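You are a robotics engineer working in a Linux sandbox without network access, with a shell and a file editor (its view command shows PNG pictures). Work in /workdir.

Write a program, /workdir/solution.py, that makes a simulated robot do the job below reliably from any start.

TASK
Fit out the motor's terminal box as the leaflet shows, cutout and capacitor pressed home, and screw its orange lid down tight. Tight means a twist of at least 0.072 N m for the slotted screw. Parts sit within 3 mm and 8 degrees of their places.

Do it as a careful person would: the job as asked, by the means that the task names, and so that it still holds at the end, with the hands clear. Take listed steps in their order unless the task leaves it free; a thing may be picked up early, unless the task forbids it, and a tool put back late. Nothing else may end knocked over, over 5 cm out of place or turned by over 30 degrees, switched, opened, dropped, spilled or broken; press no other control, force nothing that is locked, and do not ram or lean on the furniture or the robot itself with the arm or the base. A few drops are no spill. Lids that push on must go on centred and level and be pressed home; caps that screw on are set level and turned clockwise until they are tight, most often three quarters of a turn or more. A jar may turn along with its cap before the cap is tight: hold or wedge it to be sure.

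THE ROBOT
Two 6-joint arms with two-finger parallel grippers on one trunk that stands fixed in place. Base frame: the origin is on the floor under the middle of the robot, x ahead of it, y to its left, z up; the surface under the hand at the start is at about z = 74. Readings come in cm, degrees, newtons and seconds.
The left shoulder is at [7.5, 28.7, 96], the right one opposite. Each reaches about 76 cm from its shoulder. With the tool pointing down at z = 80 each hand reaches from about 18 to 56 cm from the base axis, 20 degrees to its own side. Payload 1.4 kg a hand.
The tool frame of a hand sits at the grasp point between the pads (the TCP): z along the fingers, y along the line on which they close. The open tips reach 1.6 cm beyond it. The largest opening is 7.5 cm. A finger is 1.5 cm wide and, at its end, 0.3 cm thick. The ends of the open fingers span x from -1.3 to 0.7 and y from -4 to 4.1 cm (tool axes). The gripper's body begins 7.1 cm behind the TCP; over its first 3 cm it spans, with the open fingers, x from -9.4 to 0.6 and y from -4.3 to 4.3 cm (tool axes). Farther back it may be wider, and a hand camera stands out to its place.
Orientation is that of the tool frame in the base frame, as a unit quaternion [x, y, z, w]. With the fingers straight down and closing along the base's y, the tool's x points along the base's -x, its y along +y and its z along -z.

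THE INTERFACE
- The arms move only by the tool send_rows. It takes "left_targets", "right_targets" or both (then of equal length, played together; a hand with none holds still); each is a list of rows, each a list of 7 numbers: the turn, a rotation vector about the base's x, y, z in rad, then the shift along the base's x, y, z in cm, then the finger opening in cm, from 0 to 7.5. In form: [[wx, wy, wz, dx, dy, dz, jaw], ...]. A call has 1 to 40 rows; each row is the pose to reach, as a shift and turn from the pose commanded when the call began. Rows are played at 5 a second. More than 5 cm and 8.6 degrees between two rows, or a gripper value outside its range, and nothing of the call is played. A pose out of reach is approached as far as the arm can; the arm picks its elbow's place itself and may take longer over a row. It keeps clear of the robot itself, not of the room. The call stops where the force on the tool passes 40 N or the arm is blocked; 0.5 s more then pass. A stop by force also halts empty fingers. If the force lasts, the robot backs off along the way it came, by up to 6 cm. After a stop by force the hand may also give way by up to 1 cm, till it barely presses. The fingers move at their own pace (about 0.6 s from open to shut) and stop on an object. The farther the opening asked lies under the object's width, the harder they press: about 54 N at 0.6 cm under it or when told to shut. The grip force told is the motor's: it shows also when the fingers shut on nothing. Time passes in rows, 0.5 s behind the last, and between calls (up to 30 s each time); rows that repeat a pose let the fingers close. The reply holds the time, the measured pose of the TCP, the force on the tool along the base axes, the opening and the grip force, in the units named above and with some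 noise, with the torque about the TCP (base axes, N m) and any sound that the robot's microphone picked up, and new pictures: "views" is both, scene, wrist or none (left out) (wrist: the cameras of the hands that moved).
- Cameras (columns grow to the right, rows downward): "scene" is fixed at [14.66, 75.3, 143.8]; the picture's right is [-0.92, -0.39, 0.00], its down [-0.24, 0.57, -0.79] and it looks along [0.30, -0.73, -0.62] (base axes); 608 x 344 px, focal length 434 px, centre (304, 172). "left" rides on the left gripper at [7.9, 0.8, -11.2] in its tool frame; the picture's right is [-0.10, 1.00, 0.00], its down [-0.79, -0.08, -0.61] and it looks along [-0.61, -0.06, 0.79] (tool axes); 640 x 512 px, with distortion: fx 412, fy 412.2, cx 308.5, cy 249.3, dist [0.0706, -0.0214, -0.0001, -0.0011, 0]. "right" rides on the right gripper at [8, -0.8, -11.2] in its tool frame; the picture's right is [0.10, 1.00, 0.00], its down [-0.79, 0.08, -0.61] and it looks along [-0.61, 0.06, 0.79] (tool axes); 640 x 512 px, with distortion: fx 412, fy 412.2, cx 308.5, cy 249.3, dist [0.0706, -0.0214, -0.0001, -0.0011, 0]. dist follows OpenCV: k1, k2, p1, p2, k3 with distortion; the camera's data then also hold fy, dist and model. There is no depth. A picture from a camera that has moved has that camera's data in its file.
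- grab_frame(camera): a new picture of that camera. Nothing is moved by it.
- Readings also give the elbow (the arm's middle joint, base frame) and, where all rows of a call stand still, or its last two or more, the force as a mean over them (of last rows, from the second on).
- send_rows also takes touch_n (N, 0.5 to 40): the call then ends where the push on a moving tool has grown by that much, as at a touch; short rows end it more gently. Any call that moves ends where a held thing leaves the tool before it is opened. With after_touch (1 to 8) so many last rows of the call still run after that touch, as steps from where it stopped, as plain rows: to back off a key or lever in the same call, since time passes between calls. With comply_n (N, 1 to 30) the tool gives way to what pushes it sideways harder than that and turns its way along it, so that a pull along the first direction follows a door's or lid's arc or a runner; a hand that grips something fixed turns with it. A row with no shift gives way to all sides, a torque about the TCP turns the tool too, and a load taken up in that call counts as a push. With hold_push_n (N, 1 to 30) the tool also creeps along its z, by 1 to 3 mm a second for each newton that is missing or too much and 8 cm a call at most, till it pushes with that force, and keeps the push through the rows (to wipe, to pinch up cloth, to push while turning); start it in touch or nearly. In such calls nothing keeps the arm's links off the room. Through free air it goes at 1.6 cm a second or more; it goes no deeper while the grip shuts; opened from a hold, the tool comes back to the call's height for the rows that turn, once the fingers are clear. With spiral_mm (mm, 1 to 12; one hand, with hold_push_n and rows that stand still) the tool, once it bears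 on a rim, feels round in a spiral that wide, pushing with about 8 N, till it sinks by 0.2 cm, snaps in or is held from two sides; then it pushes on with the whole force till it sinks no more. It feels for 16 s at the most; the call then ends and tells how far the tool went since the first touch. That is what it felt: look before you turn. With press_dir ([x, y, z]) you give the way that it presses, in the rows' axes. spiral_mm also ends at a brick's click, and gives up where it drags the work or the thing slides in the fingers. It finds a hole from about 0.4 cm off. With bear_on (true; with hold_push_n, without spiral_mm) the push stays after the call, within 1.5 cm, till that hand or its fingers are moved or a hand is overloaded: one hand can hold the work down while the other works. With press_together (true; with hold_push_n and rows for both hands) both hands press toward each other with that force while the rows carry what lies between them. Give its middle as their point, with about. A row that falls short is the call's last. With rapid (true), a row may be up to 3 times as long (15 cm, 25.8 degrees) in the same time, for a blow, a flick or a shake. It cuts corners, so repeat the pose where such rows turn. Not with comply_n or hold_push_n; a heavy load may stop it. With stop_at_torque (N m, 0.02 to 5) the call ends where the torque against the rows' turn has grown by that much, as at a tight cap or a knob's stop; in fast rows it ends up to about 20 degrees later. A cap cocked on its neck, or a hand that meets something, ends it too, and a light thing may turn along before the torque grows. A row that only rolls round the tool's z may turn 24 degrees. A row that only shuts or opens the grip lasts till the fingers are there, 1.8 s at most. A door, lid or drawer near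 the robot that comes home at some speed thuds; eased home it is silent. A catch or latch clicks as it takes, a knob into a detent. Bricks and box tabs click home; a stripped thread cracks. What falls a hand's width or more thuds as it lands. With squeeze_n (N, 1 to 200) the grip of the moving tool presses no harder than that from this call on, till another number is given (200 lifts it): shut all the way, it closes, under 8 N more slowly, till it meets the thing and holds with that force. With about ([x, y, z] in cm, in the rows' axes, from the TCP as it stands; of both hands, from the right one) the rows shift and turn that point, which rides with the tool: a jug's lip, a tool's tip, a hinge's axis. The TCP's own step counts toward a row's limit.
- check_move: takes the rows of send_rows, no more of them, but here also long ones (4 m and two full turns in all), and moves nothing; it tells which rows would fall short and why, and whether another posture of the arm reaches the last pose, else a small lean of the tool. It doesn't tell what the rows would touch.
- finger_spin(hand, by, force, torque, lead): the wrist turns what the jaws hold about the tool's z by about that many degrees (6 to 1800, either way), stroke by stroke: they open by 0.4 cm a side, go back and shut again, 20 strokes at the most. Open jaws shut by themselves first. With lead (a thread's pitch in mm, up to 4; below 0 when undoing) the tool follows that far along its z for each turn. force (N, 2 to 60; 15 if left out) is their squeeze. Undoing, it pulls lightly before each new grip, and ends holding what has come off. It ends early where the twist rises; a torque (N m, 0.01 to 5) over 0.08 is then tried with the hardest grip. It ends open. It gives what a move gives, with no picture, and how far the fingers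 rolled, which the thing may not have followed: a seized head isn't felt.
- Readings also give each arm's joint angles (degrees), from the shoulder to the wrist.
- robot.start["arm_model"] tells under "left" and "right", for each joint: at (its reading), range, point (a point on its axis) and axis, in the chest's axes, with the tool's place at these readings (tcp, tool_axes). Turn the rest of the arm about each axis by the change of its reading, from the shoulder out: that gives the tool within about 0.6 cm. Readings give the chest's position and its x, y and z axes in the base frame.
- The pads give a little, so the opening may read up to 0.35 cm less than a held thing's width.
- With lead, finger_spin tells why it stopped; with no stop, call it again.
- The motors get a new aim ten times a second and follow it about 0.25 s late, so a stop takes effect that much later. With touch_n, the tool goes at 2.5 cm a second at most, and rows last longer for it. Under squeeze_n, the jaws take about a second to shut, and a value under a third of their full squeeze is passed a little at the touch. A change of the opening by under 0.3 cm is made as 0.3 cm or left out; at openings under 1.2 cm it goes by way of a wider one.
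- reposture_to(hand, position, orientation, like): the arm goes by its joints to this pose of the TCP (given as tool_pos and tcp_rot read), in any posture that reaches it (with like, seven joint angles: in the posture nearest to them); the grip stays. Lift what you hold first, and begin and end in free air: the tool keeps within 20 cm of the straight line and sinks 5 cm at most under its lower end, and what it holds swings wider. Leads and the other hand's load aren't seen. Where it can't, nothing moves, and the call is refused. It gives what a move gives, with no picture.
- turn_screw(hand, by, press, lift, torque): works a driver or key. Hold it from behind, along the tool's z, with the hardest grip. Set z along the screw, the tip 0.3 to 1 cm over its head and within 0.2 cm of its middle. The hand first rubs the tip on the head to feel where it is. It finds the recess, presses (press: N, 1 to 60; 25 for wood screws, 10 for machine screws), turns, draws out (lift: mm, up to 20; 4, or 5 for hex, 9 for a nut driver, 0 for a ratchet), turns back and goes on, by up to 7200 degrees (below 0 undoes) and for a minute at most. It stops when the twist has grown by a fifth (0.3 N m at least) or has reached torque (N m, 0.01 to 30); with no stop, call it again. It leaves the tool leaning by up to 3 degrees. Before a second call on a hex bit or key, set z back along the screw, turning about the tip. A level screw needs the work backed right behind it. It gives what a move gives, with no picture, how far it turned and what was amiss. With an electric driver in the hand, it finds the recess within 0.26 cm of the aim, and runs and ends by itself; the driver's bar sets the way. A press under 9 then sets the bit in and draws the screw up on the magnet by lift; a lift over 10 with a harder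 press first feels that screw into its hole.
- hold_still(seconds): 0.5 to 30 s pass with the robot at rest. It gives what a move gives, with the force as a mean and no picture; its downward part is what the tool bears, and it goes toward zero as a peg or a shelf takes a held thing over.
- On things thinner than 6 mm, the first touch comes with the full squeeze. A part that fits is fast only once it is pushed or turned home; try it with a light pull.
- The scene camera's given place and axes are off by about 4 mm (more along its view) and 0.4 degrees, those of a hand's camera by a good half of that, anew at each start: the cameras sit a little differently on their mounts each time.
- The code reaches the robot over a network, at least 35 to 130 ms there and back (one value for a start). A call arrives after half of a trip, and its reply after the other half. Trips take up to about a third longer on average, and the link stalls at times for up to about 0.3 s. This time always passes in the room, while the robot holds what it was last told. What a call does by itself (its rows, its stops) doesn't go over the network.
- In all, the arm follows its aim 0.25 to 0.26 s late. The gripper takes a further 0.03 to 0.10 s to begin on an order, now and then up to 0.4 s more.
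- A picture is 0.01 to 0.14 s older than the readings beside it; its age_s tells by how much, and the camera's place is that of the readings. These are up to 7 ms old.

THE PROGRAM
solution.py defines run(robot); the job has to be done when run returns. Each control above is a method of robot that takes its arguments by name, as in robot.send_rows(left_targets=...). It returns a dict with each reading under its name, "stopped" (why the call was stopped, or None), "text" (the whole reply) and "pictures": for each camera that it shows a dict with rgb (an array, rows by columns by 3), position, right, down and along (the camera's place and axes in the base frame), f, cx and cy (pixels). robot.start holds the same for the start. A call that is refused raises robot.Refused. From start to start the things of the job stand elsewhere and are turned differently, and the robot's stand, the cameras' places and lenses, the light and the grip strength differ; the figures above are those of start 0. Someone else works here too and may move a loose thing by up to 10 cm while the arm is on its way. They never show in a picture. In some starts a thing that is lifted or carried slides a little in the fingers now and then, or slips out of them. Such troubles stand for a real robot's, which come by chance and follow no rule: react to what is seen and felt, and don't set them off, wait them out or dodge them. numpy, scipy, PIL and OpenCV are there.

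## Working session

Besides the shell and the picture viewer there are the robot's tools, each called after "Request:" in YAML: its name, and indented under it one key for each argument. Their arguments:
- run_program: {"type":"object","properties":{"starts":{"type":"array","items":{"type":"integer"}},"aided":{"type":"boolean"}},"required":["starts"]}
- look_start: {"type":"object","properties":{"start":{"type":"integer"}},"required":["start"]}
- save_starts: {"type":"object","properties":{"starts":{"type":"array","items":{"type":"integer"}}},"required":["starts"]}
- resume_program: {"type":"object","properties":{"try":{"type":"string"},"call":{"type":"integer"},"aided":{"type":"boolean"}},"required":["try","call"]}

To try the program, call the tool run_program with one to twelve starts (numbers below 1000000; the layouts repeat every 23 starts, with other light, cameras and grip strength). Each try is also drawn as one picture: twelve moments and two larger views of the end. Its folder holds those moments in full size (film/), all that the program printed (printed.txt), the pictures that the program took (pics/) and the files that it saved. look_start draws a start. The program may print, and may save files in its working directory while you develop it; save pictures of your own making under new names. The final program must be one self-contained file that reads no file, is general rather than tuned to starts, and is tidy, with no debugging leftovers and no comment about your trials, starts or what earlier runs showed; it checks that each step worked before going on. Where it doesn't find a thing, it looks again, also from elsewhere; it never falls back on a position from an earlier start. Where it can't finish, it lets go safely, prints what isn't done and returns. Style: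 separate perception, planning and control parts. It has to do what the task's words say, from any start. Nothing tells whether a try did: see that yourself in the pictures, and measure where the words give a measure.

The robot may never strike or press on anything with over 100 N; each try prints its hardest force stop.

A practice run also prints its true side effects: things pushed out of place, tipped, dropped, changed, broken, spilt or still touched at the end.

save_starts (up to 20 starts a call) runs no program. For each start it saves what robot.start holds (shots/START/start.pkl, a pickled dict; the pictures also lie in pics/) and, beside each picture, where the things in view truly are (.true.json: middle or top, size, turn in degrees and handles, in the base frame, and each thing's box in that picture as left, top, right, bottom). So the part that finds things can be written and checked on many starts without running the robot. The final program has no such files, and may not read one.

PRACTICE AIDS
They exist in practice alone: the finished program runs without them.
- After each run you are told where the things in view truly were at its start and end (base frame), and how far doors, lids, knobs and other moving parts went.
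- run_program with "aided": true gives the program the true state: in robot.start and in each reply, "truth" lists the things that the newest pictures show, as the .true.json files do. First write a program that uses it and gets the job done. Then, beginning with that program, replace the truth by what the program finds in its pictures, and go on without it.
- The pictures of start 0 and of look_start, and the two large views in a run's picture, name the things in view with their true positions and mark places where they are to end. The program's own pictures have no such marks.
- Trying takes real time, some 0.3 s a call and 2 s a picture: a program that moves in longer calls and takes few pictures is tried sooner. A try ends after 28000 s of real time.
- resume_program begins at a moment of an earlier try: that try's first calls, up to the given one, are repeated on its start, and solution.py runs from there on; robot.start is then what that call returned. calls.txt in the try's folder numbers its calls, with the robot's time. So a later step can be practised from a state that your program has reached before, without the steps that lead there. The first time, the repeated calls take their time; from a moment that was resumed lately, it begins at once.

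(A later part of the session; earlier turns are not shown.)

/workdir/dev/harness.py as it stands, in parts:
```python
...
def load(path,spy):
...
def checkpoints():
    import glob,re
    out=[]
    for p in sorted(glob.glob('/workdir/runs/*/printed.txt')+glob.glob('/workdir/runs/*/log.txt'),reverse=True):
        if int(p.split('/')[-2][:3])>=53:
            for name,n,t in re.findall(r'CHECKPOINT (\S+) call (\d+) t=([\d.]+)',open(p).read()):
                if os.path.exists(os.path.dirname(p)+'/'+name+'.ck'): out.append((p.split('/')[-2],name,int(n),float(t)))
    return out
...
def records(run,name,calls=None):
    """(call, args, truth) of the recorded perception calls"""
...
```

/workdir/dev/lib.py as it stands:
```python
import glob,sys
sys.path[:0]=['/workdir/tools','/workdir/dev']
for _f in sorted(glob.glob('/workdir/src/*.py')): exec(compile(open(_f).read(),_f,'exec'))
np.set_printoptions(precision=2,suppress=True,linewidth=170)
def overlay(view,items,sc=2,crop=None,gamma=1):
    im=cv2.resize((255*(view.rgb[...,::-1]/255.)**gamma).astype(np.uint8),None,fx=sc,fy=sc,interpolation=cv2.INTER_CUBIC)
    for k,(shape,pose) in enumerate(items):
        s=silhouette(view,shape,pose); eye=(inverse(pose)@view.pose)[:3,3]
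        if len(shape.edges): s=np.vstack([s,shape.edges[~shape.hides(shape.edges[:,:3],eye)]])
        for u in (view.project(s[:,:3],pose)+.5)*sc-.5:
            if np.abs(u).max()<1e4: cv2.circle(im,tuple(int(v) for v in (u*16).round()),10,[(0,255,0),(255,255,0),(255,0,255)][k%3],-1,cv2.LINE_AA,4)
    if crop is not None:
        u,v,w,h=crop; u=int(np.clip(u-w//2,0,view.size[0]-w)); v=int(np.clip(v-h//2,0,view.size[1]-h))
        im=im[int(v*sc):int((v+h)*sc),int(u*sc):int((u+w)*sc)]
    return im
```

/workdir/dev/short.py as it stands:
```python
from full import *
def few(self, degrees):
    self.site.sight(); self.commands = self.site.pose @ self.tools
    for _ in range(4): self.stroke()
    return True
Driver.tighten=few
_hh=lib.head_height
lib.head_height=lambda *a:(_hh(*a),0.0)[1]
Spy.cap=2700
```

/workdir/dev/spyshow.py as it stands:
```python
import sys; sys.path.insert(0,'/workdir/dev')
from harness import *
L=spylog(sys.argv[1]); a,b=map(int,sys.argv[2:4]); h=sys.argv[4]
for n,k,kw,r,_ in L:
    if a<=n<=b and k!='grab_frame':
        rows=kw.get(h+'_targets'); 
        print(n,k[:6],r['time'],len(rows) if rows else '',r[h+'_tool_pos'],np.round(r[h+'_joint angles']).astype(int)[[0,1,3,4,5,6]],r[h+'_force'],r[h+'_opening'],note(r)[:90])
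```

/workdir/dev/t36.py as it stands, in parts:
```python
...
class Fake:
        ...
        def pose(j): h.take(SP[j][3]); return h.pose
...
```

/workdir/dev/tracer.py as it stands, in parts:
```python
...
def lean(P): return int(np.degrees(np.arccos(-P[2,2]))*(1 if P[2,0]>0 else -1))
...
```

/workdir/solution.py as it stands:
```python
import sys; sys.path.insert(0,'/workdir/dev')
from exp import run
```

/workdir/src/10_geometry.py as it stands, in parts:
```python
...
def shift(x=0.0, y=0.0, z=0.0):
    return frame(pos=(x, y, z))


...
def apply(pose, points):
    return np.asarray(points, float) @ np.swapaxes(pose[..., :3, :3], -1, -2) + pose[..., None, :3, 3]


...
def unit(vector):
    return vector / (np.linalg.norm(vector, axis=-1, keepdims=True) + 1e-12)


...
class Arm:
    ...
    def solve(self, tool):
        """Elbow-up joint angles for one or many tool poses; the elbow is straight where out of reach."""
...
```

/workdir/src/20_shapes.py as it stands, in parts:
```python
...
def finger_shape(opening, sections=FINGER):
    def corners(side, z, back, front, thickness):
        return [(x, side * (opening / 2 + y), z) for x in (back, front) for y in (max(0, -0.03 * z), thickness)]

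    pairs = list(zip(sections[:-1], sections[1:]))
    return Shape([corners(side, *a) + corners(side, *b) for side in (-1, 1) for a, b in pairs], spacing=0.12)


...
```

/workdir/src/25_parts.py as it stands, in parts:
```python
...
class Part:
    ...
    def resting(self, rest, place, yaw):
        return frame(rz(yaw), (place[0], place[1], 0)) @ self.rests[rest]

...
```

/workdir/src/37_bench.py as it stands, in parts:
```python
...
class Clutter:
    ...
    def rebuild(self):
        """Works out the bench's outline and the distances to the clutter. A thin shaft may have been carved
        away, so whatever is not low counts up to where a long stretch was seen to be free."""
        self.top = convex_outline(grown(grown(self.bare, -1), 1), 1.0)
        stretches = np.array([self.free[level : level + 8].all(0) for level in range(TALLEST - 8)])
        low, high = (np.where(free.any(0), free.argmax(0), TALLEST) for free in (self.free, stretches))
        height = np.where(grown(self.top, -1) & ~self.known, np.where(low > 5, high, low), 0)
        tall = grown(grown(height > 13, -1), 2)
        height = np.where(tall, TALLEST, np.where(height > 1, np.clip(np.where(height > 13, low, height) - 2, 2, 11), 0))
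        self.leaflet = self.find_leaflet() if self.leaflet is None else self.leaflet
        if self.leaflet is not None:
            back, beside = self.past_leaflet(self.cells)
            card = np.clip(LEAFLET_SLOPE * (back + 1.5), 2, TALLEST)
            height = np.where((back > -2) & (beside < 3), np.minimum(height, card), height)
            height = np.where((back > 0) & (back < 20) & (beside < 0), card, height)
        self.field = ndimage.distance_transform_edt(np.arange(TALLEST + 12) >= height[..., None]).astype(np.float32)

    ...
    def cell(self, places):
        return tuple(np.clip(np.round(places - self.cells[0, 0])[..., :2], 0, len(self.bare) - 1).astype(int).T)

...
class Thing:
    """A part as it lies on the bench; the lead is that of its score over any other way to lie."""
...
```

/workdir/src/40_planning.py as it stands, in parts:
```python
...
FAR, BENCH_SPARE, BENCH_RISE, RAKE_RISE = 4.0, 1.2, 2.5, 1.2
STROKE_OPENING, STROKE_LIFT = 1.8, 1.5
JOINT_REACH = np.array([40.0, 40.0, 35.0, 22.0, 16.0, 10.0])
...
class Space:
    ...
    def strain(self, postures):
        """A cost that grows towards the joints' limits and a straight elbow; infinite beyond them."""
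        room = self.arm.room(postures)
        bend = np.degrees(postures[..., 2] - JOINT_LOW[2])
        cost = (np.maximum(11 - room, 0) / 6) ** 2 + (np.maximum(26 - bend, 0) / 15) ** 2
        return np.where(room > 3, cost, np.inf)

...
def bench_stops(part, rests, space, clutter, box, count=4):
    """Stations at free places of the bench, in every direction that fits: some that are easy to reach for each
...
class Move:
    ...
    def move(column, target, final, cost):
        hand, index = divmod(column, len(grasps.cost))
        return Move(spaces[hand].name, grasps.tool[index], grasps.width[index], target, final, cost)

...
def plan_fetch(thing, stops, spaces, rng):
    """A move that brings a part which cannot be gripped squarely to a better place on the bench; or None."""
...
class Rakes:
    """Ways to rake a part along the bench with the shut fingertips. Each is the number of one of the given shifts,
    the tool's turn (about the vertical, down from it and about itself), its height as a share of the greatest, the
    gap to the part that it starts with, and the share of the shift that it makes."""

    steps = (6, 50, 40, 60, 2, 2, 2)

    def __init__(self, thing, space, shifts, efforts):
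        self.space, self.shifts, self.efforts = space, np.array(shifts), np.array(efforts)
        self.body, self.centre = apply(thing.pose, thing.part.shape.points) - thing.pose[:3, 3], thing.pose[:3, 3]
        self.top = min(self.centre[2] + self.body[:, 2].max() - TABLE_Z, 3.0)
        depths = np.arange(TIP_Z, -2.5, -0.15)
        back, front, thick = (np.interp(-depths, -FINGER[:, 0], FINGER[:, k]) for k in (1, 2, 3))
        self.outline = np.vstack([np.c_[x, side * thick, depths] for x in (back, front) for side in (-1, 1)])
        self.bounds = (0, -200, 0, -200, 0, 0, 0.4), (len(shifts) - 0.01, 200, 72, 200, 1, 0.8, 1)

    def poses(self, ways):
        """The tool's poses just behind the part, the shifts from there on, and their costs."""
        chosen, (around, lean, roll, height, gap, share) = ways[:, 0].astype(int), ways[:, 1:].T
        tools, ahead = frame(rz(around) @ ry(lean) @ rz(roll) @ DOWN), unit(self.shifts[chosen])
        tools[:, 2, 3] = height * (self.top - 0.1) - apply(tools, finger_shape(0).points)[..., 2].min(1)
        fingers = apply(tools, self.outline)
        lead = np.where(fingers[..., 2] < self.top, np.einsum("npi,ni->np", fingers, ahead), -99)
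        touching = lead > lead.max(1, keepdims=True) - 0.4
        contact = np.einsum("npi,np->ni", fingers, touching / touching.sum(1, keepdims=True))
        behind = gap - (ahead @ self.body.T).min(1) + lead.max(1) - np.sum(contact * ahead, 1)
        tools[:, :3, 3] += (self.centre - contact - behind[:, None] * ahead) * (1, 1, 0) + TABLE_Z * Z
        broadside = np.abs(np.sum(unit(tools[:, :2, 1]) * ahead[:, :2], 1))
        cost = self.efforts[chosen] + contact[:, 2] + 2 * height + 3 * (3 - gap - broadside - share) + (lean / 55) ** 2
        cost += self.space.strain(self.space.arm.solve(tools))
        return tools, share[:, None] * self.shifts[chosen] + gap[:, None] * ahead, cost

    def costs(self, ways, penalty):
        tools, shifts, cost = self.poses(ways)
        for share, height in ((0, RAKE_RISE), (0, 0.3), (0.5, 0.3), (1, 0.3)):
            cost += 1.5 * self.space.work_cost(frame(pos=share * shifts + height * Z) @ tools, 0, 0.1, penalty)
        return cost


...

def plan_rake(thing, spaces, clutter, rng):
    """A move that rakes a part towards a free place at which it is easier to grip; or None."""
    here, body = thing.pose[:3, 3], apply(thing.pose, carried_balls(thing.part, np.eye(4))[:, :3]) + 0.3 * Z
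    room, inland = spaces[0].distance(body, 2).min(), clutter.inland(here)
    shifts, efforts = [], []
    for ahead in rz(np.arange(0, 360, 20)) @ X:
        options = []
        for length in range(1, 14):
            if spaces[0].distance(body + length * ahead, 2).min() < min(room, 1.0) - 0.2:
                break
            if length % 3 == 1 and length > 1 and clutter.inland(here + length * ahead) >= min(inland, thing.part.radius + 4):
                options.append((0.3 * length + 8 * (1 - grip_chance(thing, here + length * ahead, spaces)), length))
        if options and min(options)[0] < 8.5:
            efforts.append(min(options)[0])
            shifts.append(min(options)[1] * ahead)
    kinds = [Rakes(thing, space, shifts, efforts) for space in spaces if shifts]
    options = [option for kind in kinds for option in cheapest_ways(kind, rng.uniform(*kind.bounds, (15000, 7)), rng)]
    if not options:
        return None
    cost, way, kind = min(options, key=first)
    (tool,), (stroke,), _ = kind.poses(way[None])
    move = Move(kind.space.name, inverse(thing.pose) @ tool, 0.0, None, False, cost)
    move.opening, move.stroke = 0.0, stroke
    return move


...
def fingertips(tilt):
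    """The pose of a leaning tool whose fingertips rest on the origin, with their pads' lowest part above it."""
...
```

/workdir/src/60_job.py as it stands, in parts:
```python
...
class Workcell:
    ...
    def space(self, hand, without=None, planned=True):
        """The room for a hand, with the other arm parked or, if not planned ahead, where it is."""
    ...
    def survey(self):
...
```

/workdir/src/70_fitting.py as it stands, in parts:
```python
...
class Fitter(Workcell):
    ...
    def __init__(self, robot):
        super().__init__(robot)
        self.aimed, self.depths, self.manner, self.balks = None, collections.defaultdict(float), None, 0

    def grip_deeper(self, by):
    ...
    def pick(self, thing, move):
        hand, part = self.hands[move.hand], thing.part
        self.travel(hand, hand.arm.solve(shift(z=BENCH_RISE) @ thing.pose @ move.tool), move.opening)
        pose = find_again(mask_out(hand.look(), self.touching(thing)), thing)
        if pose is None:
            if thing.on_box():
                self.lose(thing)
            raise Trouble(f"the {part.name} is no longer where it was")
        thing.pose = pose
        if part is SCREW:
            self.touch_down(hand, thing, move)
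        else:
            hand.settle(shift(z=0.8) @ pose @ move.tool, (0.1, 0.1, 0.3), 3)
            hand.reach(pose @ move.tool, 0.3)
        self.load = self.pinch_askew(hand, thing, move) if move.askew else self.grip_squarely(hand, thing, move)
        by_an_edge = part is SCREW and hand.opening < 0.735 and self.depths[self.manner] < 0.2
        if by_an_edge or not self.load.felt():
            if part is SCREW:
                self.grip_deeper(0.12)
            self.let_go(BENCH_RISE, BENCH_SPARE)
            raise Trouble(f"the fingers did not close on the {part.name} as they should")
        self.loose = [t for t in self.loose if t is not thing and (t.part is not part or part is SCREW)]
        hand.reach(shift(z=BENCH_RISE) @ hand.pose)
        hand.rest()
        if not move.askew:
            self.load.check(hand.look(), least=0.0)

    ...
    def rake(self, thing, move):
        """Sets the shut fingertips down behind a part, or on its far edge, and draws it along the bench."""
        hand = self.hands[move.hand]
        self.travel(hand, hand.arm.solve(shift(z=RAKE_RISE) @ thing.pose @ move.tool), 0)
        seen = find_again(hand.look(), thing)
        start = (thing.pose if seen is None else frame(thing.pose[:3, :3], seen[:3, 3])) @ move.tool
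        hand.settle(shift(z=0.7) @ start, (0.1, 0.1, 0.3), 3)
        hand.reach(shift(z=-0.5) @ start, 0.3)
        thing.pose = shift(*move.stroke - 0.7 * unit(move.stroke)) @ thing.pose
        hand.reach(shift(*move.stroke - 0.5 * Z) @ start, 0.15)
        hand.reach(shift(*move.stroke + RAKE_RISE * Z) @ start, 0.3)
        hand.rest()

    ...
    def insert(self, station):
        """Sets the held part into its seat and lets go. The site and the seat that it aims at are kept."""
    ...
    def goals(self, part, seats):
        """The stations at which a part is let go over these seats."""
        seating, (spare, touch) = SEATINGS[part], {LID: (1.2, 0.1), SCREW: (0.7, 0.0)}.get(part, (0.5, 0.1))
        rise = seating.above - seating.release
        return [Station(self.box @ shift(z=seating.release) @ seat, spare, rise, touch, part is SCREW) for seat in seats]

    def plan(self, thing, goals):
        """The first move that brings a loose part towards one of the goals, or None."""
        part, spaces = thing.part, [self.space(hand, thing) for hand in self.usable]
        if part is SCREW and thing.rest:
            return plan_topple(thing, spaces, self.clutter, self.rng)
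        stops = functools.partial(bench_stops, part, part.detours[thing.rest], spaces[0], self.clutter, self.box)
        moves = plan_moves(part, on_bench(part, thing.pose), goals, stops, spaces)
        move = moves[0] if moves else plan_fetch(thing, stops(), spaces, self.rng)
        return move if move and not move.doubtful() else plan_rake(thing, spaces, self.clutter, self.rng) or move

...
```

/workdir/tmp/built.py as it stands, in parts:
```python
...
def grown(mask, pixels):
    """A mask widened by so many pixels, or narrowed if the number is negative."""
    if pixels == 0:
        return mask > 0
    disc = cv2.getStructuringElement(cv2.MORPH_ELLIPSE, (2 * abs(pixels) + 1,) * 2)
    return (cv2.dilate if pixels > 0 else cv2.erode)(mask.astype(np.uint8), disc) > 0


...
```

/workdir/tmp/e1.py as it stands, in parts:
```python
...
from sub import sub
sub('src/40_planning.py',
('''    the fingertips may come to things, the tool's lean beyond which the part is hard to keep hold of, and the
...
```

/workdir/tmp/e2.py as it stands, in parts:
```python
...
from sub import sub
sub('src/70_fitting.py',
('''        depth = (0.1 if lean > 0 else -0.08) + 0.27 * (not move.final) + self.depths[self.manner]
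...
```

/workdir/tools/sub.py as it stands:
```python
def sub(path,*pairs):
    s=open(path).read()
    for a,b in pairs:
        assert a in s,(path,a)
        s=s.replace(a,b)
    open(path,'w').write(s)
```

View /workdir/tmp/a.png

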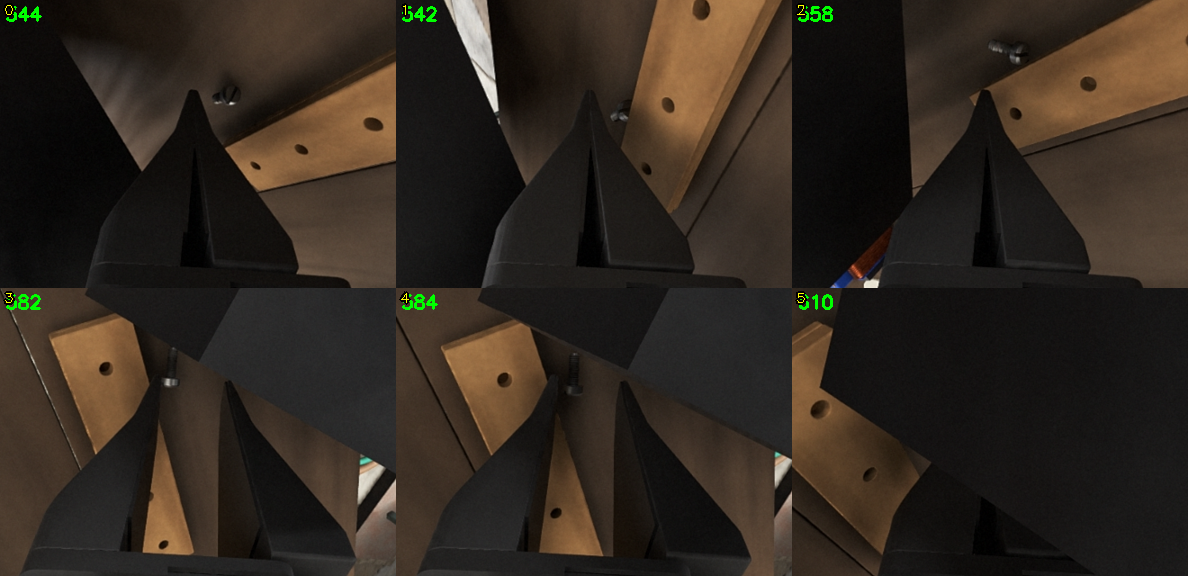

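```bash
cd /workdir/dev && cat > t31.py <<'EOF'
from harness import *
for ck in ('survey','s7'):
    c=load(f'/workdir/runs/077_start149/{ck}.ck',None); K=c.clutter
    low=np.where(K.free.any(0),K.free.argmax(0),99)
    i,j=K.cell(np.array([17,-36.5,0]))
    print(K.cells[i,j], 'x from',K.cells[i+6,j,0],'y from',K.cells[i,j+8,1])
    print(low[i-3:i+7,j-8:j+9][::-1,::-1])
c=load(f'/workdir/runs/077_start149/survey.ck',None); K=c.clutter
low=np.where(K.free.any(0),K.free.argmax(0),99)
for t in c.loose:
    if t.part is not LID:
        i,j=K.cell(t.pose[:3,3]); print(t.part.name,t.pose[:2,3]); print(low[i-3:i+4,j-3:j+4][::-1,::-1])
EOF
python t31.py
```

```text
[ 16.78 -36.76  74.  ] x from 22.780687317064185 y from -28.75909373539879
[[ 0  0  0  0  0  4  8  7  6  5  3  0  0  0  0  0  0]
 [ 0  0  0  0  0  0  4  8  7  6  5  3  0  0  0  0  0]
 [ 0  0  0  0  0  0  1  4  9  8  6  5  3  0  0  0  0]
 [ 0  0  0  0  0  0  0  1  8  8  7  6  5  4  0  0  0]
 [ 0  0  0  0  0  0  0  0  1  7  7  7  6  4  3  0  0]
 [ 0  0  0  0  0  0  0  3 19  5  7  6  5  4  3  2  1]
 [ 3  0  0  0  0  0  0  1  3  3 17 16 13  3  3  2  1]
 [ 1  0  0  0  0  0  0  0  0  1 20 18 15 14 14 13  0]
 [ 0 18  0  0  0  0  0  0  0  0  0 20 16 16 16 13  8]
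 [99 99 21 21 21 21 21 21 99 99 25 21 18 18 16 13  8]]
[ 16.78 -36.76  74.  ] x from 22.780687317064185 y from -28.75909373539879
[[ 0  0  0  0  0  4  7  6  5  4  2  0  0  0  0  0  0]
 [ 0  0  0  0  0  0  4  7  6  5  4  3  0  0  0  0  0]
 [ 0  0  0  0  0  0  0  4  7  6  5  4  2  0  0  0  0]
 [ 0  0  0  0  0  0  0  0  6  7  6  5  4  3  0  0  0]
 [ 0  0  0  0  0  0  0  0  0  5  6  5  4  4  2  0  0]
 [ 0  0  0  0  0  0  0  0  3  1  5  5  4  3  2  0  0]
 [ 0  0  0  0  0  0  0  0  0  0  0  4  3  2  0  0  0]
 [ 0  0  0  0  0  0  0  0  0  0  0  1  2  0  0  0  0]
 [ 0 18  0  0  0  0  0  0  0  0  0  0  0  0  0  0  0]
 [99 99  0 21 21  0 21 21  0 99 25  0  0  0 16  0  0]]
screw [ 34.31 -10.91]
[[0 0 0 0 0 0 0]
 [0 0 0 0 0 0 0]
 [0 0 0 0 0 0 0]
 [0 0 0 2 0 0 0]
 [0 0 0 2 0 0 0]
 [0 0 0 0 0 0 0]
 [0 0 0 0 0 0 0]]
screw [ 53.94 -32.6 ]
[[0 0 0 0 0 0 0]
 [0 0 0 0 0 0 0]
 [0 0 0 2 0 0 0]
 [0 0 0 3 0 0 0]
 [0 0 0 4 0 0 0]
 [0 0 0 0 0 0 0]
 [1 4 0 0 0 0 0]]
terminal block [ 29.74 -23.75]
[[0 0 0 0 0 0 0]
 [0 0 3 3 3 0 0]
 [0 0 3 4 3 0 0]
 [0 0 3 5 3 0 0]
 [0 0 3 5 3 0 0]
 [0 0 3 4 3 0 0]
 [0 0 0 0 0 0 0]]
grommet [ 17.25 -27.11]
[[ 0  0  0  0  0  0  0]
 [ 0  0  0  0  0  0  0]
 [ 0  0  5  5  4  0  0]
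 [ 0  0  4  4  4  3  0]
 [ 0  0  2  2  2  1  0]
 [ 0  0  1  1  1  0 18]
 [ 0  0  0  0 99 99 99]]
capacitor [54.37 -8.24]
[[0 0 0 3 3 3 0]
 [0 0 3 4 4 4 0]
 [0 0 4 5 5 4 0]
 [0 0 4 5 5 4 0]
 [0 0 4 6 5 5 0]
 [0 0 4 6 7 5 0]
 [0 0 5 7 6 0 0]]
screw [ 48.61 -41.38]
[[ 0  0  0  0  0  0 99]
 [ 0  0  0  0  0  0  0]
 [ 0  0  0  0  0  0  0]
 [ 0  0  2  2  0  0  0]
 [ 0  0  2  3  2  0  0]
 [ 0  0  0  0  0  0  0]
 [ 0  0  0  0  0  0  0]]
screw [ 17.48 -36.62]
[[ 0  1  4  9  8  6  5]
 [ 0  0  1  8  8  7  6]
 [ 0  0  0  1  7  7  7]
 [ 0  0  3 19  5  7  6]
 [ 0  0  1  3  3 17 16]
 [ 0  0  0  0  1 20 18]
 [ 0  0  0  0  0  0 20]]
thermal cutout [53.35  0.59]
[[0 0 0 2 3 3 2]
 [0 0 2 2 3 4 3]
 [0 0 3 3 4 4 4]
 [0 2 3 4 4 5 4]
 [0 2 3 4 5 0 0]
 [0 0 0 0 0 0 0]
 [0 0 0 0 0 0 0]]
```

```bash
cd /workdir && sed -n '/fit the grommet/,$p' runs/077_start146/log.txt | cut -c1-250 | head -30; cd dev; python spyshow.py 077_start146 300 420 right | grep -v " 7.[45][0-9]* $" | cut -c1-120 | head -50; grep -h "RAKE" ../runs/073_start77/log.txt | cut -c1-250
```

```text
[297 t=518] ===== fit the grommet
[310 t=553] LOST grommet [ 41.21 -41.35] ([60.0, 1.9, 74.9], 0, 178.0)
[312 t=559] stock [('ommet', [46.0, -40.0])]
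[323 t=587] LOST grommet [ 45.94 -40.19] ([60.0, 1.9, 74.9], 0, 178.0)
[325 t=593] stock []
[327 t=598] stock []
[329 t=603] stock []
[329 t=603] stock []
 again [ 0.32  0.31  0.13 -1.03]
[329 t=603] stock []
[366 t=680] stock [('ommet', [60.0, 1.0])]
[376 t=720] PLAN grommet [60.08  1.82] rest 0 score 0.85 right stop [33.56 -1.84] lean -60 cost 20.4 ASKEW tilt 45 yaw 38 o 3.7 true ([60.0, 1.9, 74.9], 0, 178.0)
[378 t=752] PLAN grommet [60.08  1.82] rest 0 score 0.85 right stop [33.56 -1.84] lean -60 cost 18.7 ASKEW tilt 50 yaw 32 o 4.7 true ([60.0, 1.9, 74.9], 0, 178.0)
[380 t=784] PLAN RAKE grommet [60.08  1.82] right cost 24.7 slack 0.7 lean -68 stroke [ 2.15 -1.81  0.  ] tip [59.56  2.85 76.23] true ([60.0, 1.9, 74.9], 0, 178.0)
 again [-0.62  0.1   0.29 -0.27]
[394 t=838] PLAN RAKE grommet [60.33  0.98] right cost 21.7 slack 0.0 lean -61 stroke [ 1.42 -2.46  0.  ] tip [60.03  2.39 76.26] true ([60.6, 1.3, 74.9], 0, 177.0)
 again [-0.43  0.39  0.01 -0.26]
[410 t=896] PLAN RAKE grommet [60.72  1.01] right cost 18.4 slack 0.0 lean -58 stroke [1.8  3.12 0.  ] tip [60.06 -0.77 76.01] true ([60.7, 1.0, 74.9], 0, 176.0)
 again [-1.28  0.06  0.24 -0.28]
[425 t=951] PLAN none grommet [61.26  2.89]
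[427 t=983] PLAN none grommet [61.26  2.89]
[429 t=1016] PLAN none grommet [61.26  2.89]
[432 t=1054] PLAN none grommet [61.26  2.89]
[432 t=1054] TROUBLE the grommet lies where it cannot be gripped
381 send_r 815.8 1 [56.47, -2.26, 93.14] [ 19  56  43  64  69 112] [5.6, 2.0, 1.0] 0.0 
382 send_r 820.3 20 [59.78, -1.12, 80.72] [15 70 60  3 41 36] [-3.4, -1.8, 2.4] 0.0 
383 send_r 822.7 9 [60.0, 1.99, 78.16] [18 77 52 -1 40 32] [-2.2, 0.0, 0.2] 0.0 
385 send_r 823.8 1 [59.84, 2.12, 77.68] [18 77 53 -3 40 33] [0.2, 0.0, -0.6] 0.0 
386 send_r 824.5 1 [59.67, 2.25, 77.11] [18 78 53 -3 41 33] [-4.9, -2.0, 2.1] 0.0 
387 send_r 825.5 2 [59.7, 2.28, 76.2] [18 80 52 -4 40 33] [-3.4, -1.9, 2.0] 0.0 
388 send_r 827.5 7 [61.72, 1.04, 76.38] [16 86 38  5 38 31] [-2.2, 0.2, 2.1] 0.0 
389 send_r 828.4 2 [61.43, 0.6, 76.57] [16 84 40  6 38 31] [2.8, 1.0, -1.4] 0.0 
390 send_r 829.4 2 [61.42, 0.6, 76.55] [16 84 40  6 38 31] [1.0, 0.7, -1.5] 0.0 
391 send_r 832.2 6 [61.22, 0.59, 81.13] [16 77 45  9 38 30] [1.0, 0.3, 0.7] 0.0 
395 send_r 869.0 1 [58.95, -7.52, 83.58] [ 8 65 61 31 42 93] [-2.0, -0.4, -0.3] 0.0 
396 send_r 873.6 20 [59.63, -0.12, 79.24] [17 72 53 11 43 16] [-6.1, -1.6, 2.0] 0.0 
397 send_r 875.0 4 [60.19, 1.6, 78.09] [19 76 47 11 45 18] [0.3, 0.1, -1.0] 0.0 
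399 send_r 876.0 1 [60.29, 1.96, 77.62] [19 78 45 11 45 18] [-5.3, -1.8, 1.4] 0.0 
400 send_r 877.0 2 [60.21, 2.03, 76.34] [19 79 45 10 45 18] [-6.5, -2.9, 2.4] 0.0 
401 send_r 879.0 7 [61.86, -0.11, 76.68] [16 83 37 16 44 16] [0.1, -0.1, -0.7] 0.0 
402 send_r 880.2 2 [61.47, -0.36, 77.31] [16 81 38 18 44 15] [-6.1, -1.8, 1.2] 0.0 
403 send_r 881.1 2 [61.49, -0.3, 77.48] [16 81 39 17 44 16] [0.5, 0.9, -0.6] 0.0 
404 send_r 883.6 6 [60.61, -2.71, 81.43] [14 70 50 18 42 13] [1.9, 0.1, -0.3] 0.0 
411 send_r 927.4 1 [58.0, -5.12, 89.95] [ 32  55  47  58  96 -96] [-1.0, 0.1, 0.3] 0.0 
412 send_r 932.0 20 [60.95, -6.01, 83.8] [ 16  58  60  24  60 -14] [-6.8, -1.2, 0.6] 0.0 
413 send_r 935.6 15 [60.13, -1.54, 78.17] [17 70 57 10 49 12] [-1.4, -0.8, 0.2] 0.0 
415 send_r 936.6 1 [60.09, -1.43, 77.55] [17 70 58  8 49 12] [0.0, -0.9, 0.8] 0.0 
416 send_r 937.4 1 [60.05, -1.4, 77.25] [17 70 58  8 49 13] [1.8, 0.2, -0.3] 0.0 
417 send_r 938.3 2 [59.93, -1.44, 76.0] [17 72 58  6 49 13] [1.0, -0.4, 1.1] 0.0 
418 send_r 940.7 9 [62.36, 1.65, 76.71] [19 82 37 15 51 15] [-7.4, -1.7, 1.9] 0.0 
419 send_r 941.7 2 [61.69, 1.58, 76.85] [19 80 40 15 51 16] [1.6, 0.3, -1.2] 0.0 
420 send_r 942.6 2 [61.7, 1.58, 76.88] [19 80 40 16 51 16] [0.2, -0.4, -1.4] 0.0 
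[209 t=467] PLAN RAKE grommet [59.92  1.82] right cost 28.5 slack 0.7 lean -66 stroke [ 2.19 -1.84  0.  ] tip [59.31  2.94 76.24] true ([60.0, 1.8, 74.9], 0, 178.0)
[222 t=521] PLAN RAKE grommet [59.98  1.36] right cost 28.3 slack 0.0 lean -61 stroke [-0.5  -2.84  0.  ] tip [60.53  2.8  76.27] true ([60.0, 1.6, 74.9], 0, 178.0)
[235 t=574] PLAN RAKE grommet [59.54 -0.37] right cost 15.4 slack 0.0 lean -54 stroke [ 1.14 -6.46  0.  ] tip [59.74  1.09 76.22] true ([59.6, -0.1, 74.9], 0, -179.0)
```

```bash
cd /workdir && cat > tmp/e3.py <<'EOF'
import sys; sys.path.insert(0,'tools')
from sub import sub
sub('src/40_planning.py',
('''    """Ways to rake a part along the bench with the shut fingertips. Each is the number of one of the given shifts,
    the tool's turn (about the vertical, down from it and about itself), its height as a share of the greatest, the
    gap to the part that it starts with, and the share of the shift that it makes."""
''','''    """Ways to rake a part along the bench: with the flat of the shut fingertips or, as a screw would roll off that,
    with both of them as a fork. Each way is the number of one of the given shifts, the tool's turn (about the
    vertical, down from it and about itself), its height as a share of the greatest, the gap to the part that it
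    starts with, and the share of the shift that it makes."""
'''),
('''        self.top = min(self.centre[2] + self.body[:, 2].max() - TABLE_Z, 3.0)
''','''        self.top = min(self.centre[2] + self.body[:, 2].max() - TABLE_Z, 3.0)
        self.fork, self.highest = (FORK, 0.25) if thing.part is SCREW else (0.0, self.top - 0.1)
'''),
('side * thick, depths]','side * (thick + self.fork / 2), depths]'),
('height * (self.top - 0.1) - apply(tools, finger_shape(0).points)','height * self.highest - apply(tools, finger_shape(self.fork).points)'),
('''        cost = self.efforts[chosen] + contact[:, 2] + 2 * height + 3 * (3 - gap - broadside - share) + (lean / 55) ** 2
        cost += self.space.strain(self.space.arm.solve(tools))
        return tools, share[:, None] * self.shifts[chosen] + gap[:, None] * ahead, cost
''','''        shifts = share[:, None] * self.shifts[chosen]
        start, end = (np.linalg.norm((self.centre + way - self.space.arm.base)[:, :2], axis=1) for way in (0 * shifts, shifts))
        cost = self.efforts[chosen] + contact[:, 2] + 2 * height + 3 * (2 - gap - share) + (lean / 55) ** 2
        cost += (6 * broadside**2 if self.fork else 3 - 3 * broadside) + 1.5 * (np.maximum(end, 58) - np.maximum(start, 58))
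        return tools, shifts + gap[:, None] * ahead, cost + self.space.strain(self.space.arm.solve(tools))
'''),
('@ tools, 0, 0.1, penalty)','@ tools, self.fork, 0.1, penalty)'),
('''def plan_rake(thing, spaces, clutter, rng):
    """A move that rakes a part towards a free place at which it is easier to grip; or None."""
''','''def plan_rake(thing, spaces, clutter, rng, drift=np.zeros(3)):
    """A move that rakes a part towards a free place at which it is easier to grip, and not back against the drift
    of earlier ones if that can be helped; or None."""
'''),
('efforts.append(min(options)[0])','efforts.append(min(options)[0] + 8 * max(-ahead @ drift, 0))'),
('move.opening, move.stroke = 0.0, stroke','move.opening, move.stroke = kind.fork, stroke'),
('STROKE_OPENING, STROKE_LIFT = 1.8, 1.5','STROKE_OPENING, STROKE_LIFT, FORK = 1.8, 1.5, 0.55'),
)
sub('src/70_fitting.py',
('RAKE_RISE) @ thing.pose @ move.tool), 0)','RAKE_RISE) @ thing.pose @ move.tool), move.opening)'),
('"""Sets the shut fingertips down behind a part','"""Sets the fingertips down behind a part'),
('''        thing.pose = shift(*move.stroke - 0.7 * unit(move.stroke)) @ thing.pose
''','''        self.drift = unit(move.stroke)
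        thing.pose = shift(*move.stroke - 0.7 * self.drift) @ thing.pose
'''),
('''        self.aimed, self.depths, self.manner, self.balks = None, collections.defaultdict(float), None, 0
''','''        self.aimed, self.drift = None, np.zeros(3)
        self.depths, self.manner, self.balks = collections.defaultdict(float), None, 0
'''),
('''        self.loose = [t for t in self.loose if t is not thing and (t.part is not part or part is SCREW)]
''','''        self.loose = [t for t in self.loose if t is not thing and (t.part is not part or part is SCREW)]
        self.drift = np.zeros(3)
'''),
('plan_rake(thing, spaces, self.clutter, self.rng) or move','plan_rake(thing, spaces, self.clutter, self.rng, self.drift) or move'),
)
EOF
python tmp/e3.py; cat dev/exp.py | head -30; cat tools/mode.sh
```

```text
import json, numpy as np, cv2
from scipy.spatial.transform import Rotation as Ro
def run(robot):
    cfg=json.load(open('/workdir/tmp/exp.json')); h=cfg['hand']
    def show(tag,r):
        p=robot.grab_frame(camera=h); R=Ro.from_quat(r[h+'_tcp_rot']).as_matrix()
        print(tag,(np.array(r[h+'_tool_pos'])+1.35*R[:,2]).round(2),f'lean {np.degrees(np.arccos(-R[2,2])):.1f}',r[h+'_force'],r[h+'_opening'],r[h+'_gripper_force'],r.get('stopped'),'THUD' if 'thud' in r['text'] else '',[(t['centre'],t['tilt']) for t in p.get('truth',[]) if ('slotted' in t['name'] and abs(t['centre'][0]-r[h+'_tool_pos'][0])<3)])
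        return R
    R=show('start',robot.start)
    for tag,pitch,d,jaw,opt in cfg['acts']:
        w=R[:,1]*np.radians(pitch)
        if pitch: opt={**opt,'about':(1.35*R[:,2]).tolist()}
        R=show(tag,robot.send_rows(**{h+'_targets':[[*w,*d,jaw]]*2},**opt))
#!/bin/bash
printf "import sys; sys.path.insert(0,'/workdir/dev')\nfrom $1 import run\n" > /workdir/solution.py
```

```bash
cd /workdir && cat > tmp/e4.py <<'EOF'
import sys; sys.path.insert(0,'tools')
from sub import sub
sub('src/37_bench.py',
('''        """Works out the bench's outline and the distances to the clutter. A thin shaft may have been carved
        away, so whatever is not low counts up to where a long stretch was seen to be free."""
''','''        """Works out the bench's outline and the distances to the clutter. A thin shaft may have been carved
        away, so whatever is not low counts up to where a long stretch was seen to be free. Clutter that reaches
        into the margin around a known thing counts as low there."""
'''),
('''        tall = grown(grown(height > 13, -1), 2)
''','''        margin = self.known & ~grown(self.known, -2) & (low > 2) & (low < 9)
        height[margin & ndimage.binary_dilation(height > 2, iterations=2, mask=margin)] = 2
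        tall = grown(grown(height > 13, -1), 2)
'''))
EOF
python tmp/e4.py; grep -n "def grown" -A8 src/*.py; cd dev; cat > t32.py <<'EOF'
from harness import *
import collections
src=open('/workdir/src/37_bench.py').read()
starts={}
for r,name,n,t in checkpoints():
    if name=='survey' and int(r[:3])>=73: starts.setdefault(int(r.split('start')[1])%23,r)
def desc(mv,th):
    if mv is None: return 'none'
    return ('RAKE' if mv.stroke is not None else 'askew' if mv.askew else 'square')+f' {mv.cost:.1f}'
for lay,r in sorted(starts.items()):
    c=load(f'/workdir/runs/{r}/survey.ck',None); c.drift=np.zeros(3); K=c.clutter
    old=K.field.copy(); K.rebuild(); new=K.field.copy()
    for th in c.loose:
        i,j=K.cell(th.pose[:3,3]); w=int(th.part.radius)+4
        d=(old-new)[i-w:i+w+1,j-w:j+w+1,0].max()
        if d>0.4 and new[i,j,0]<th.part.radius+3.5:
            out=[]
            for f in (old,new):
                K.field=f; c.rng=np.random.default_rng(0)
                seats=th.part.seats if th.part is not SCREW else [h@t for h in c.holes[:1] for t in SCREW.seats]
                out.append(desc(c.plan(th,c.goals(th.part,seats)),th))
            print(lay,r,th.part.name,th.pose[:2,3].round(),old[i,j,0].round(1),new[i,j,0].round(1),out,flush=True)
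EOF
timeout 570 python t32.py
```

```text
src/30_vision.py:73:def grown(mask, pixels):
src/30_vision.py-74-    """A mask widened by so many pixels, or narrowed if the number is negative."""
src/30_vision.py-75-    if pixels == 0:
src/30_vision.py-76-        return mask > 0
src/30_vision.py-77-    disc = cv2.getStructuringElement(cv2.MORPH_ELLIPSE, (2 * abs(pixels) + 1,) * 2)
src/30_vision.py-78-    return (cv2.dilate if pixels > 0 else cv2.erode)(mask.astype(np.uint8), disc) > 0
src/30_vision.py-79-
src/30_vision.py-80-
src/30_vision.py-81-def sample(image, pixels):
0 077_start138 screw [38. -1.] 2.8 2.2 ['square 9.0', 'square 9.0']
0 077_start138 screw [ 37. -14.] 3.2 3.0 ['square 14.1', 'square 14.1']
0 077_start138 thermal cutout [40. 34.] 4.0 2.0 ['square 11.8', 'square 11.8']
2 077_start140 capacitor [ 5. 63.] 4.1 2.2 ['square 6.3', 'square 6.3']
8 077_start146 screw [ 36. -11.] 4.1 4.0 ['square 9.0', 'square 9.0']
8 077_start146 capacitor [40. 29.] 4.0 2.0 ['square 9.1', 'square 10.5']
9 074_start101 screw [ 64. -14.] 3.0 3.0 ['square 19.5', 'square 19.5']
9 074_start101 capacitor [34. 20.] 5.8 4.5 ['square 12.3', 'square 12.3']
10 075_start125 screw [40. -9.] 4.5 4.1 ['square 14.8', 'square 14.8']
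11 077_start149 capacitor [54. -8.] 4.0 4.0 ['square 6.4', 'square 6.4']
11 077_start149 screw [ 17. -37.] 2.2 1.0 ['none', 'none']
11 077_start149 thermal cutout [53.  1.] 3.2 1.4 ['square 7.5', 'square 7.5']
13 075_start128 screw [ 37. -18.] 2.2 2.0 ['square 14.1', 'square 14.1']
15 075_start130 lid [ 48. -31.] 7.6 7.6 ['square 10.5', 'square 10.5']
17 075_start132 screw [ 36. -22.] 3.2 3.0 ['square 9.0', 'square 9.0']
17 075_start132 capacitor [44. 25.] 4.2 2.8 ['square 10.9', 'square 10.9']
18 077_start156 screw [32.  3.] 3.2 2.2 ['square 13.1', 'square 13.1']
20 076_start158 screw [38. -5.] 4.1 3.2 ['square 9.0', 'square 9.0']
20 076_start158 capacitor [37. 32.] 5.0 3.0 ['square 10.5', 'square 10.5']
22 077_start160 grommet [ 53. -11.] 4.1 2.2 ['square 5.2', 'square 5.8']
22 077_start160 capacitor [59. -5.] 5.0 3.6 ['square 9.6', 'square 9.6']
22 077_start160 lid [ 28. -51.] 8.9 7.2 ['square 4.1', 'square 4.1']
22 077_start160 screw [ 28. -38.] 3.2 1.4 ['square 10.1', 'square 10.1']
```

```bash
cd /workdir/dev; cat > t33.py <<'EOF'
from harness import *
from tracer import lean
c=load('/workdir/runs/077_start149/s7.ck',None); c.drift=np.zeros(3); K=c.clutter; K.rebuild()
th=Thing(SCREW,0,SCREW.resting(0,(17.37,-36.49),0))
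s6=load('/workdir/runs/077_start149/s6.ck',None); th=[t for t in s6.loose if abs(t.pose[0,3]-17.4)<1][0]
print(th.pose.round(2))
H=(K.field==0).sum(2); i,j=K.cell(np.array([17,-36.5,0])); print(H[i-2:i+6,j-8:j+9][::-1,::-1])
spaces=[c.space(c.hands['right'],th)]
for K.slack in (0,0.7,1.5):
    t0=time.time()
    stops=bench_stops(SCREW,(0,),spaces[0],K,c.box)
    for mv in (plan_fetch(th,stops,spaces,c.rng),plan_rake(th,spaces,K,c.rng)):
        if mv is None: print(K.slack,None); continue
        T=th.pose@mv.tool
        print(K.slack,f'cost {mv.cost:.1f} lean {lean(T)} w {mv.width} open {mv.opening}','z',T[:3,2].round(2),'y',T[:3,1].round(2),'tip',apply(T,[TIP_Z*Z])[0].round(2),mv.stroke,round(time.time()-t0))
EOF
timeout 570 python t33.py; grep -h "PLAN screw \[ 1[678]" -A6 ../runs/*_start{57,80,126}/log.txt | cut -c1-200 | head -40
```

```text
[[  0.15  -0.59   0.8   17.48]
 [  0.11   0.81   0.58 -36.62]
 [ -0.98   0.     0.18  74.49]
 [  0.     0.     0.     1.  ]]
[[0 0 0 0 0 0 2 5 4 3 2 2 0 0 0 0 0]
 [0 0 0 0 0 0 0 2 5 4 3 2 2 0 0 0 0]
 [0 0 0 0 0 0 0 0 4 5 4 3 2 2 0 0 0]
 [0 0 0 0 0 0 0 0 0 3 4 3 2 2 2 0 0]
 [0 0 0 0 0 0 0 0 0 0 2 2 2 2 2 0 0]
 [0 0 0 0 0 0 0 0 0 0 0 2 2 0 0 0 0]
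 [0 0 0 0 0 0 0 0 0 0 0 0 0 0 0 0 0]
 [0 0 0 0 0 0 0 0 0 0 0 0 0 0 0 0 0]]
0 None
0 None
0.7 cost 10.8 lean -32 w 0.88 open 2.48 z [-0.33  0.42 -0.85] y [-0.53  0.66  0.53] tip [ 18.17 -36.97  74.8 ] None 17
0.7 cost 16.9 lean -34 w 0.0 open 0.55 z [-0.55 -0.12 -0.83] y [ 0.84 -0.1  -0.54] tip [ 16.6  -39.    74.53] [0.91 5.18 0.  ] 17
1.5 cost 6.5 lean 24 w 0.88 open 2.48 z [-0.36  0.18 -0.91] y [-0.58  0.72  0.38] tip [ 17.88 -36.67  74.64] None 26
1.5 cost 6.4 lean -38 w 0.0 open 0.55 z [-0.62 -0.06 -0.78] y [ 0.79 -0.08 -0.61] tip [ 16.4  -34.11  74.51] [ 1.35 -7.68  0.  ] 26
[281 t=606] PLAN screw [ 17.48 -36.23] rest 0 score 0.62 right stop [46.89 -0.46] lean 34 cost 6.3 ASKEW tilt -2 yaw 7 o 2.5 true ([17.1, -36.5, 74.3], 80, 92.0)
 again [0.11 0.26 0.22 0.21]
  tips [-0.23 -0.    1.55]
picked screw right w0.88 lean 34/34 cost 6.3 [0.25 0.06 1.5 ] [ 0.27 -0.    1.48] 0.78
  grip change [0. 0. 0.] [0. 0. 0.] goal
[299 t=669] put down [46.97 -0.28]
[301 t=671] PLAN screw [46.96 -0.35] rest 0 score 1.00 right final lean -39 cost 9.3  true ([47.6, -1.1, 74.3], 80, -153.0)
--
[400 t=791] PLAN screw [ 17.36 -36.39] rest 0 score 0.65 right stop [41.89 -6.72] lean 34 cost 6.7 ASKEW tilt -1 yaw 12 o 2.5 true ([17.1, -36.5, 74.3], 80, 92.0)
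 again [0.49 0.16 0.05 0.24]
  tips [-0.23  0.28  1.49]
picked screw right w0.88 lean 34/34 cost 6.7 [0.26 0.27 1.46] [ 0.27 -0.    1.46] 0.76
  grip change [0. 0. 0.] [0. 0. 0.] goal
[417 t=845] put down [41.97 -6.53]
[419 t=847] PLAN screw [42.05 -6.66] rest 0 score 1.00 right final lean 39 cost 10.8  true ([42.4, -7.2, 74.3], 80, 171.0)
--
[523 t=989] PLAN screw [ 17.51 -36.74] rest 0 score 0.71 right stop [41.93 -6.8 ] lean 21 cost 6.7 ASKEW tilt 19 yaw 13 o 2.5 true ([17.1, -36.5, 74.3], 80, 92.0)
 again [0.03 0.34 0.37 0.23]
  tips [0.11 0.   1.75]
  tips [-0.09 -0.05  1.71]
  tips [0.75 0.46 2.02]
  tips [0.28 0.42 1.9 ]
  tips [0.23 0.38 1.88]
--
[547 t=1049] PLAN screw [ 17.41 -36.77] rest 0 score 0.71 right stop [41.93 -6.8 ] lean 34 cost 7.5 ASKEW tilt 6 yaw 13 o 2.5 true ([17.1, -36.5, 74.3], 80, 92.0)
 again [-1.24  0.04  0.08  0.18]
  [553 t=1081.6] the right forearm leant on something, up to 21 N
  tips [-0.58 -0.11  1.43]
  [555 t=1085.7] the right forearm leant on something, up to 12 N
  tips [-0.71  0.2   1.4 ]
  [557 t=1089.8] the right forearm leant on something, up to 12 N
--
[618 t=1261] PLAN screw [ 17.46 -37.56] rest 0 score 0.81 right stop [41.93 -6.8 ] lean 24 cost 5.9 ASKEW tilt 21 yaw 7 o 2.5 true ([17.1, -37.0, 74.3], 80, 104.0)
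 again [0.13 0.22 0.38 0.4 ]
  tips [ 0.19 -0.31  1.82]
  tips [0.12 0.07 1.91]
  [627 t=1299.3] right hand out of reach, approached as far as the arm can: row 2 (row 2: the arm would meet the robot's body; short by 0.4 cm and 1.0 degrees)
[627 t=1299] TROUBLE a pose was out of the right arm's reach
Trying again: a pose was out of the right arm's reach.
--
```

```bash
cd /workdir/dev; python - <<'EOF'
import re
s=open('t33.py').read()
s=s.replace("print(th.pose.round(2))","th=[a[1] for n,a,t in records('077_start149','find_again',[344])][0]; print(th.pose.round(2)); c.loose=[t for t in c.loose if abs(t.pose[0,3]-16)>3]")
open('t33.py','w').write(s)
EOF
timeout 570 python t33.py | grep -v "^ \[0\|^\[\[0"
```

```text
[[  0.15  -0.59   0.8   17.37]
 [  0.11   0.81   0.58 -36.49]
 [ -0.98   0.     0.18  74.49]
 [  0.     0.     0.     1.  ]]
0 None
0 None
0.7 cost 12.0 lean -35 w 0.88 open 2.48 z [-0.31  0.49 -0.81] y [-0.55  0.61  0.57] tip [ 18.11 -36.82  74.9 ] None 19
0.7 cost 16.8 lean -34 w 0.0 open 0.55 z [-0.56 -0.12 -0.82] y [ 0.83 -0.1  -0.55] tip [ 16.55 -38.86  74.6 ] [0.84 4.76 0.  ] 19
1.5 cost 7.3 lean 25 w 0.88 open 2.48 z [-0.38  0.21 -0.9 ] y [-0.57  0.72  0.41] tip [ 17.82 -36.6   74.68] None 28
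1.5 cost 8.5 lean -48 w 0.0 open 0.55 z [-0.55  0.52 -0.66] y [-0.71  0.12  0.69] tip [ 16.4  -34.01  74.75] [ 1.28 -7.26  0.  ] 28
```

```bash
cd /workdir && cat > dev/part.py <<'EOF'
import short, full, json
def run(robot):
    full.Spy.cap=robot.start['time']+json.load(open('/workdir/tmp/part.json'))['cap']
    full.run(robot,json.load(open('/workdir/tmp/part.json'))['stop'])
EOF
echo '{"cap":900,"stop":10}' > tmp/part.json; tools/mode.sh part
```

```text
(no output)
```

Request:
resume_program:
  try: "077_start149"
  call: 335
  aided: true

```text
start 149: the program ran to its end; ended at 1499 s after 285 calls; force stops 0; side effects: none; picture: runs/084_start149/film.png
truly, at the start (base frame, cm): terminal block middle [29.9, -23.6, 74.7], turned -5.0 degrees; cable grommet middle [17.5, -27.0, 74.9], turned -173.0 degrees; hooded box lid middle [32.4, -48.5, 75.7], turned 57.0 degrees; thermal cutout middle [53.6, 0.1, 74.9], turned -57.0 degrees; run capacitor middle [54.2, -8.4, 75.5], turned 170.0 degrees; slotted screw middle [48.3, -41.5, 74.4], turned -111.0 degrees; slotted screw middle [34.7, -10.8, 74.3], turned 75.0 degrees; open pump motor middle [42.1, -29.3, 81.3], turned -135.0 degrees; blue wound pole middle [3.6, -53.1, 76.8], turned -45.0 degrees; blue wound pole middle [8.6, -58.1, 76.8], turned -45.0 degrees; leaflet middle [57.2, -54.4, 87.3], turned -127.0 degrees; yellow wound pole middle [-1.3, -58.1, 76.8], turned -45.0 degrees; yellow wound pole middle [3.6, -63.0, 76.8], turned -45.0 degrees
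truly, at the end (base frame, cm): hooded box lid middle [42.8, -28.6, 89.9], turned 45.0 degrees; slotted screw middle [16.6, -39.1, 74.3], turned -100.0 degrees; cross screwdriver middle [15.7, -65.9, 84.8], turned -152.0 degrees; blue wound pole middle [8.6, -58.1, 76.8], turned -45.0 degrees; blue wound pole middle [3.6, -53.1, 76.8], turned -45.0 degrees; yellow wound pole middle [3.6, -63.0, 76.8], turned -45.0 degrees; open pump motor middle [42.1, -29.3, 81.3], turned -135.0 degrees; insulating disc middle [8.8, -72.5, 74.9], turned -135.0 degrees; leaflet middle [57.2, -54.4, 87.3], turned -127.0 degrees
Traceback (most recent call last):
  File "/workdir/src/50_control.py", line 91, in send
    self.play(rows[first : first + 20], [self.jaw] * len(rows[first : first + 20]), **options)
    ~~~~~~~~~^^^^^^^^^^^^^^^^^^^^^^^^^^^^^^^^^^^^^^^^^^^^^^^^^^^^^^^^^^^^^^^^^^^^^^^^^^^^^^^^^
  File "/workdir/src/50_control.py", line 59, in play
    self.take(self.robot.send_rows(**{self.name + "_targets": rows.tolist()}, **options))
              ~~~~~~~~~~~~~~~~~~~~^^^^^^^^^^^^^^^^^^^^^^^^^^^^^^^^^^^^^^^^^^^^^^^^^^^^^^
  File "/workdir/dev/harness.py", line 11, in call
    if s.t>Spy.cap: raise TimeoutError(f'cap at {s.t}')
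                    ^^^^^^^^^^^^^^^^^^^^^^^^^^^^^^^^^^^
TimeoutError: cap at 1499.1

7:1118 8:1242 cpu 427
5 ['425:the fingertips meet the lid before the screw', '453:the fingers did not close on the screw as th', "584:a pose was out of the right arm's reach", "586:a pose was out of the right arm's reach", "609:a pose was out of the right arm's reach"]
```

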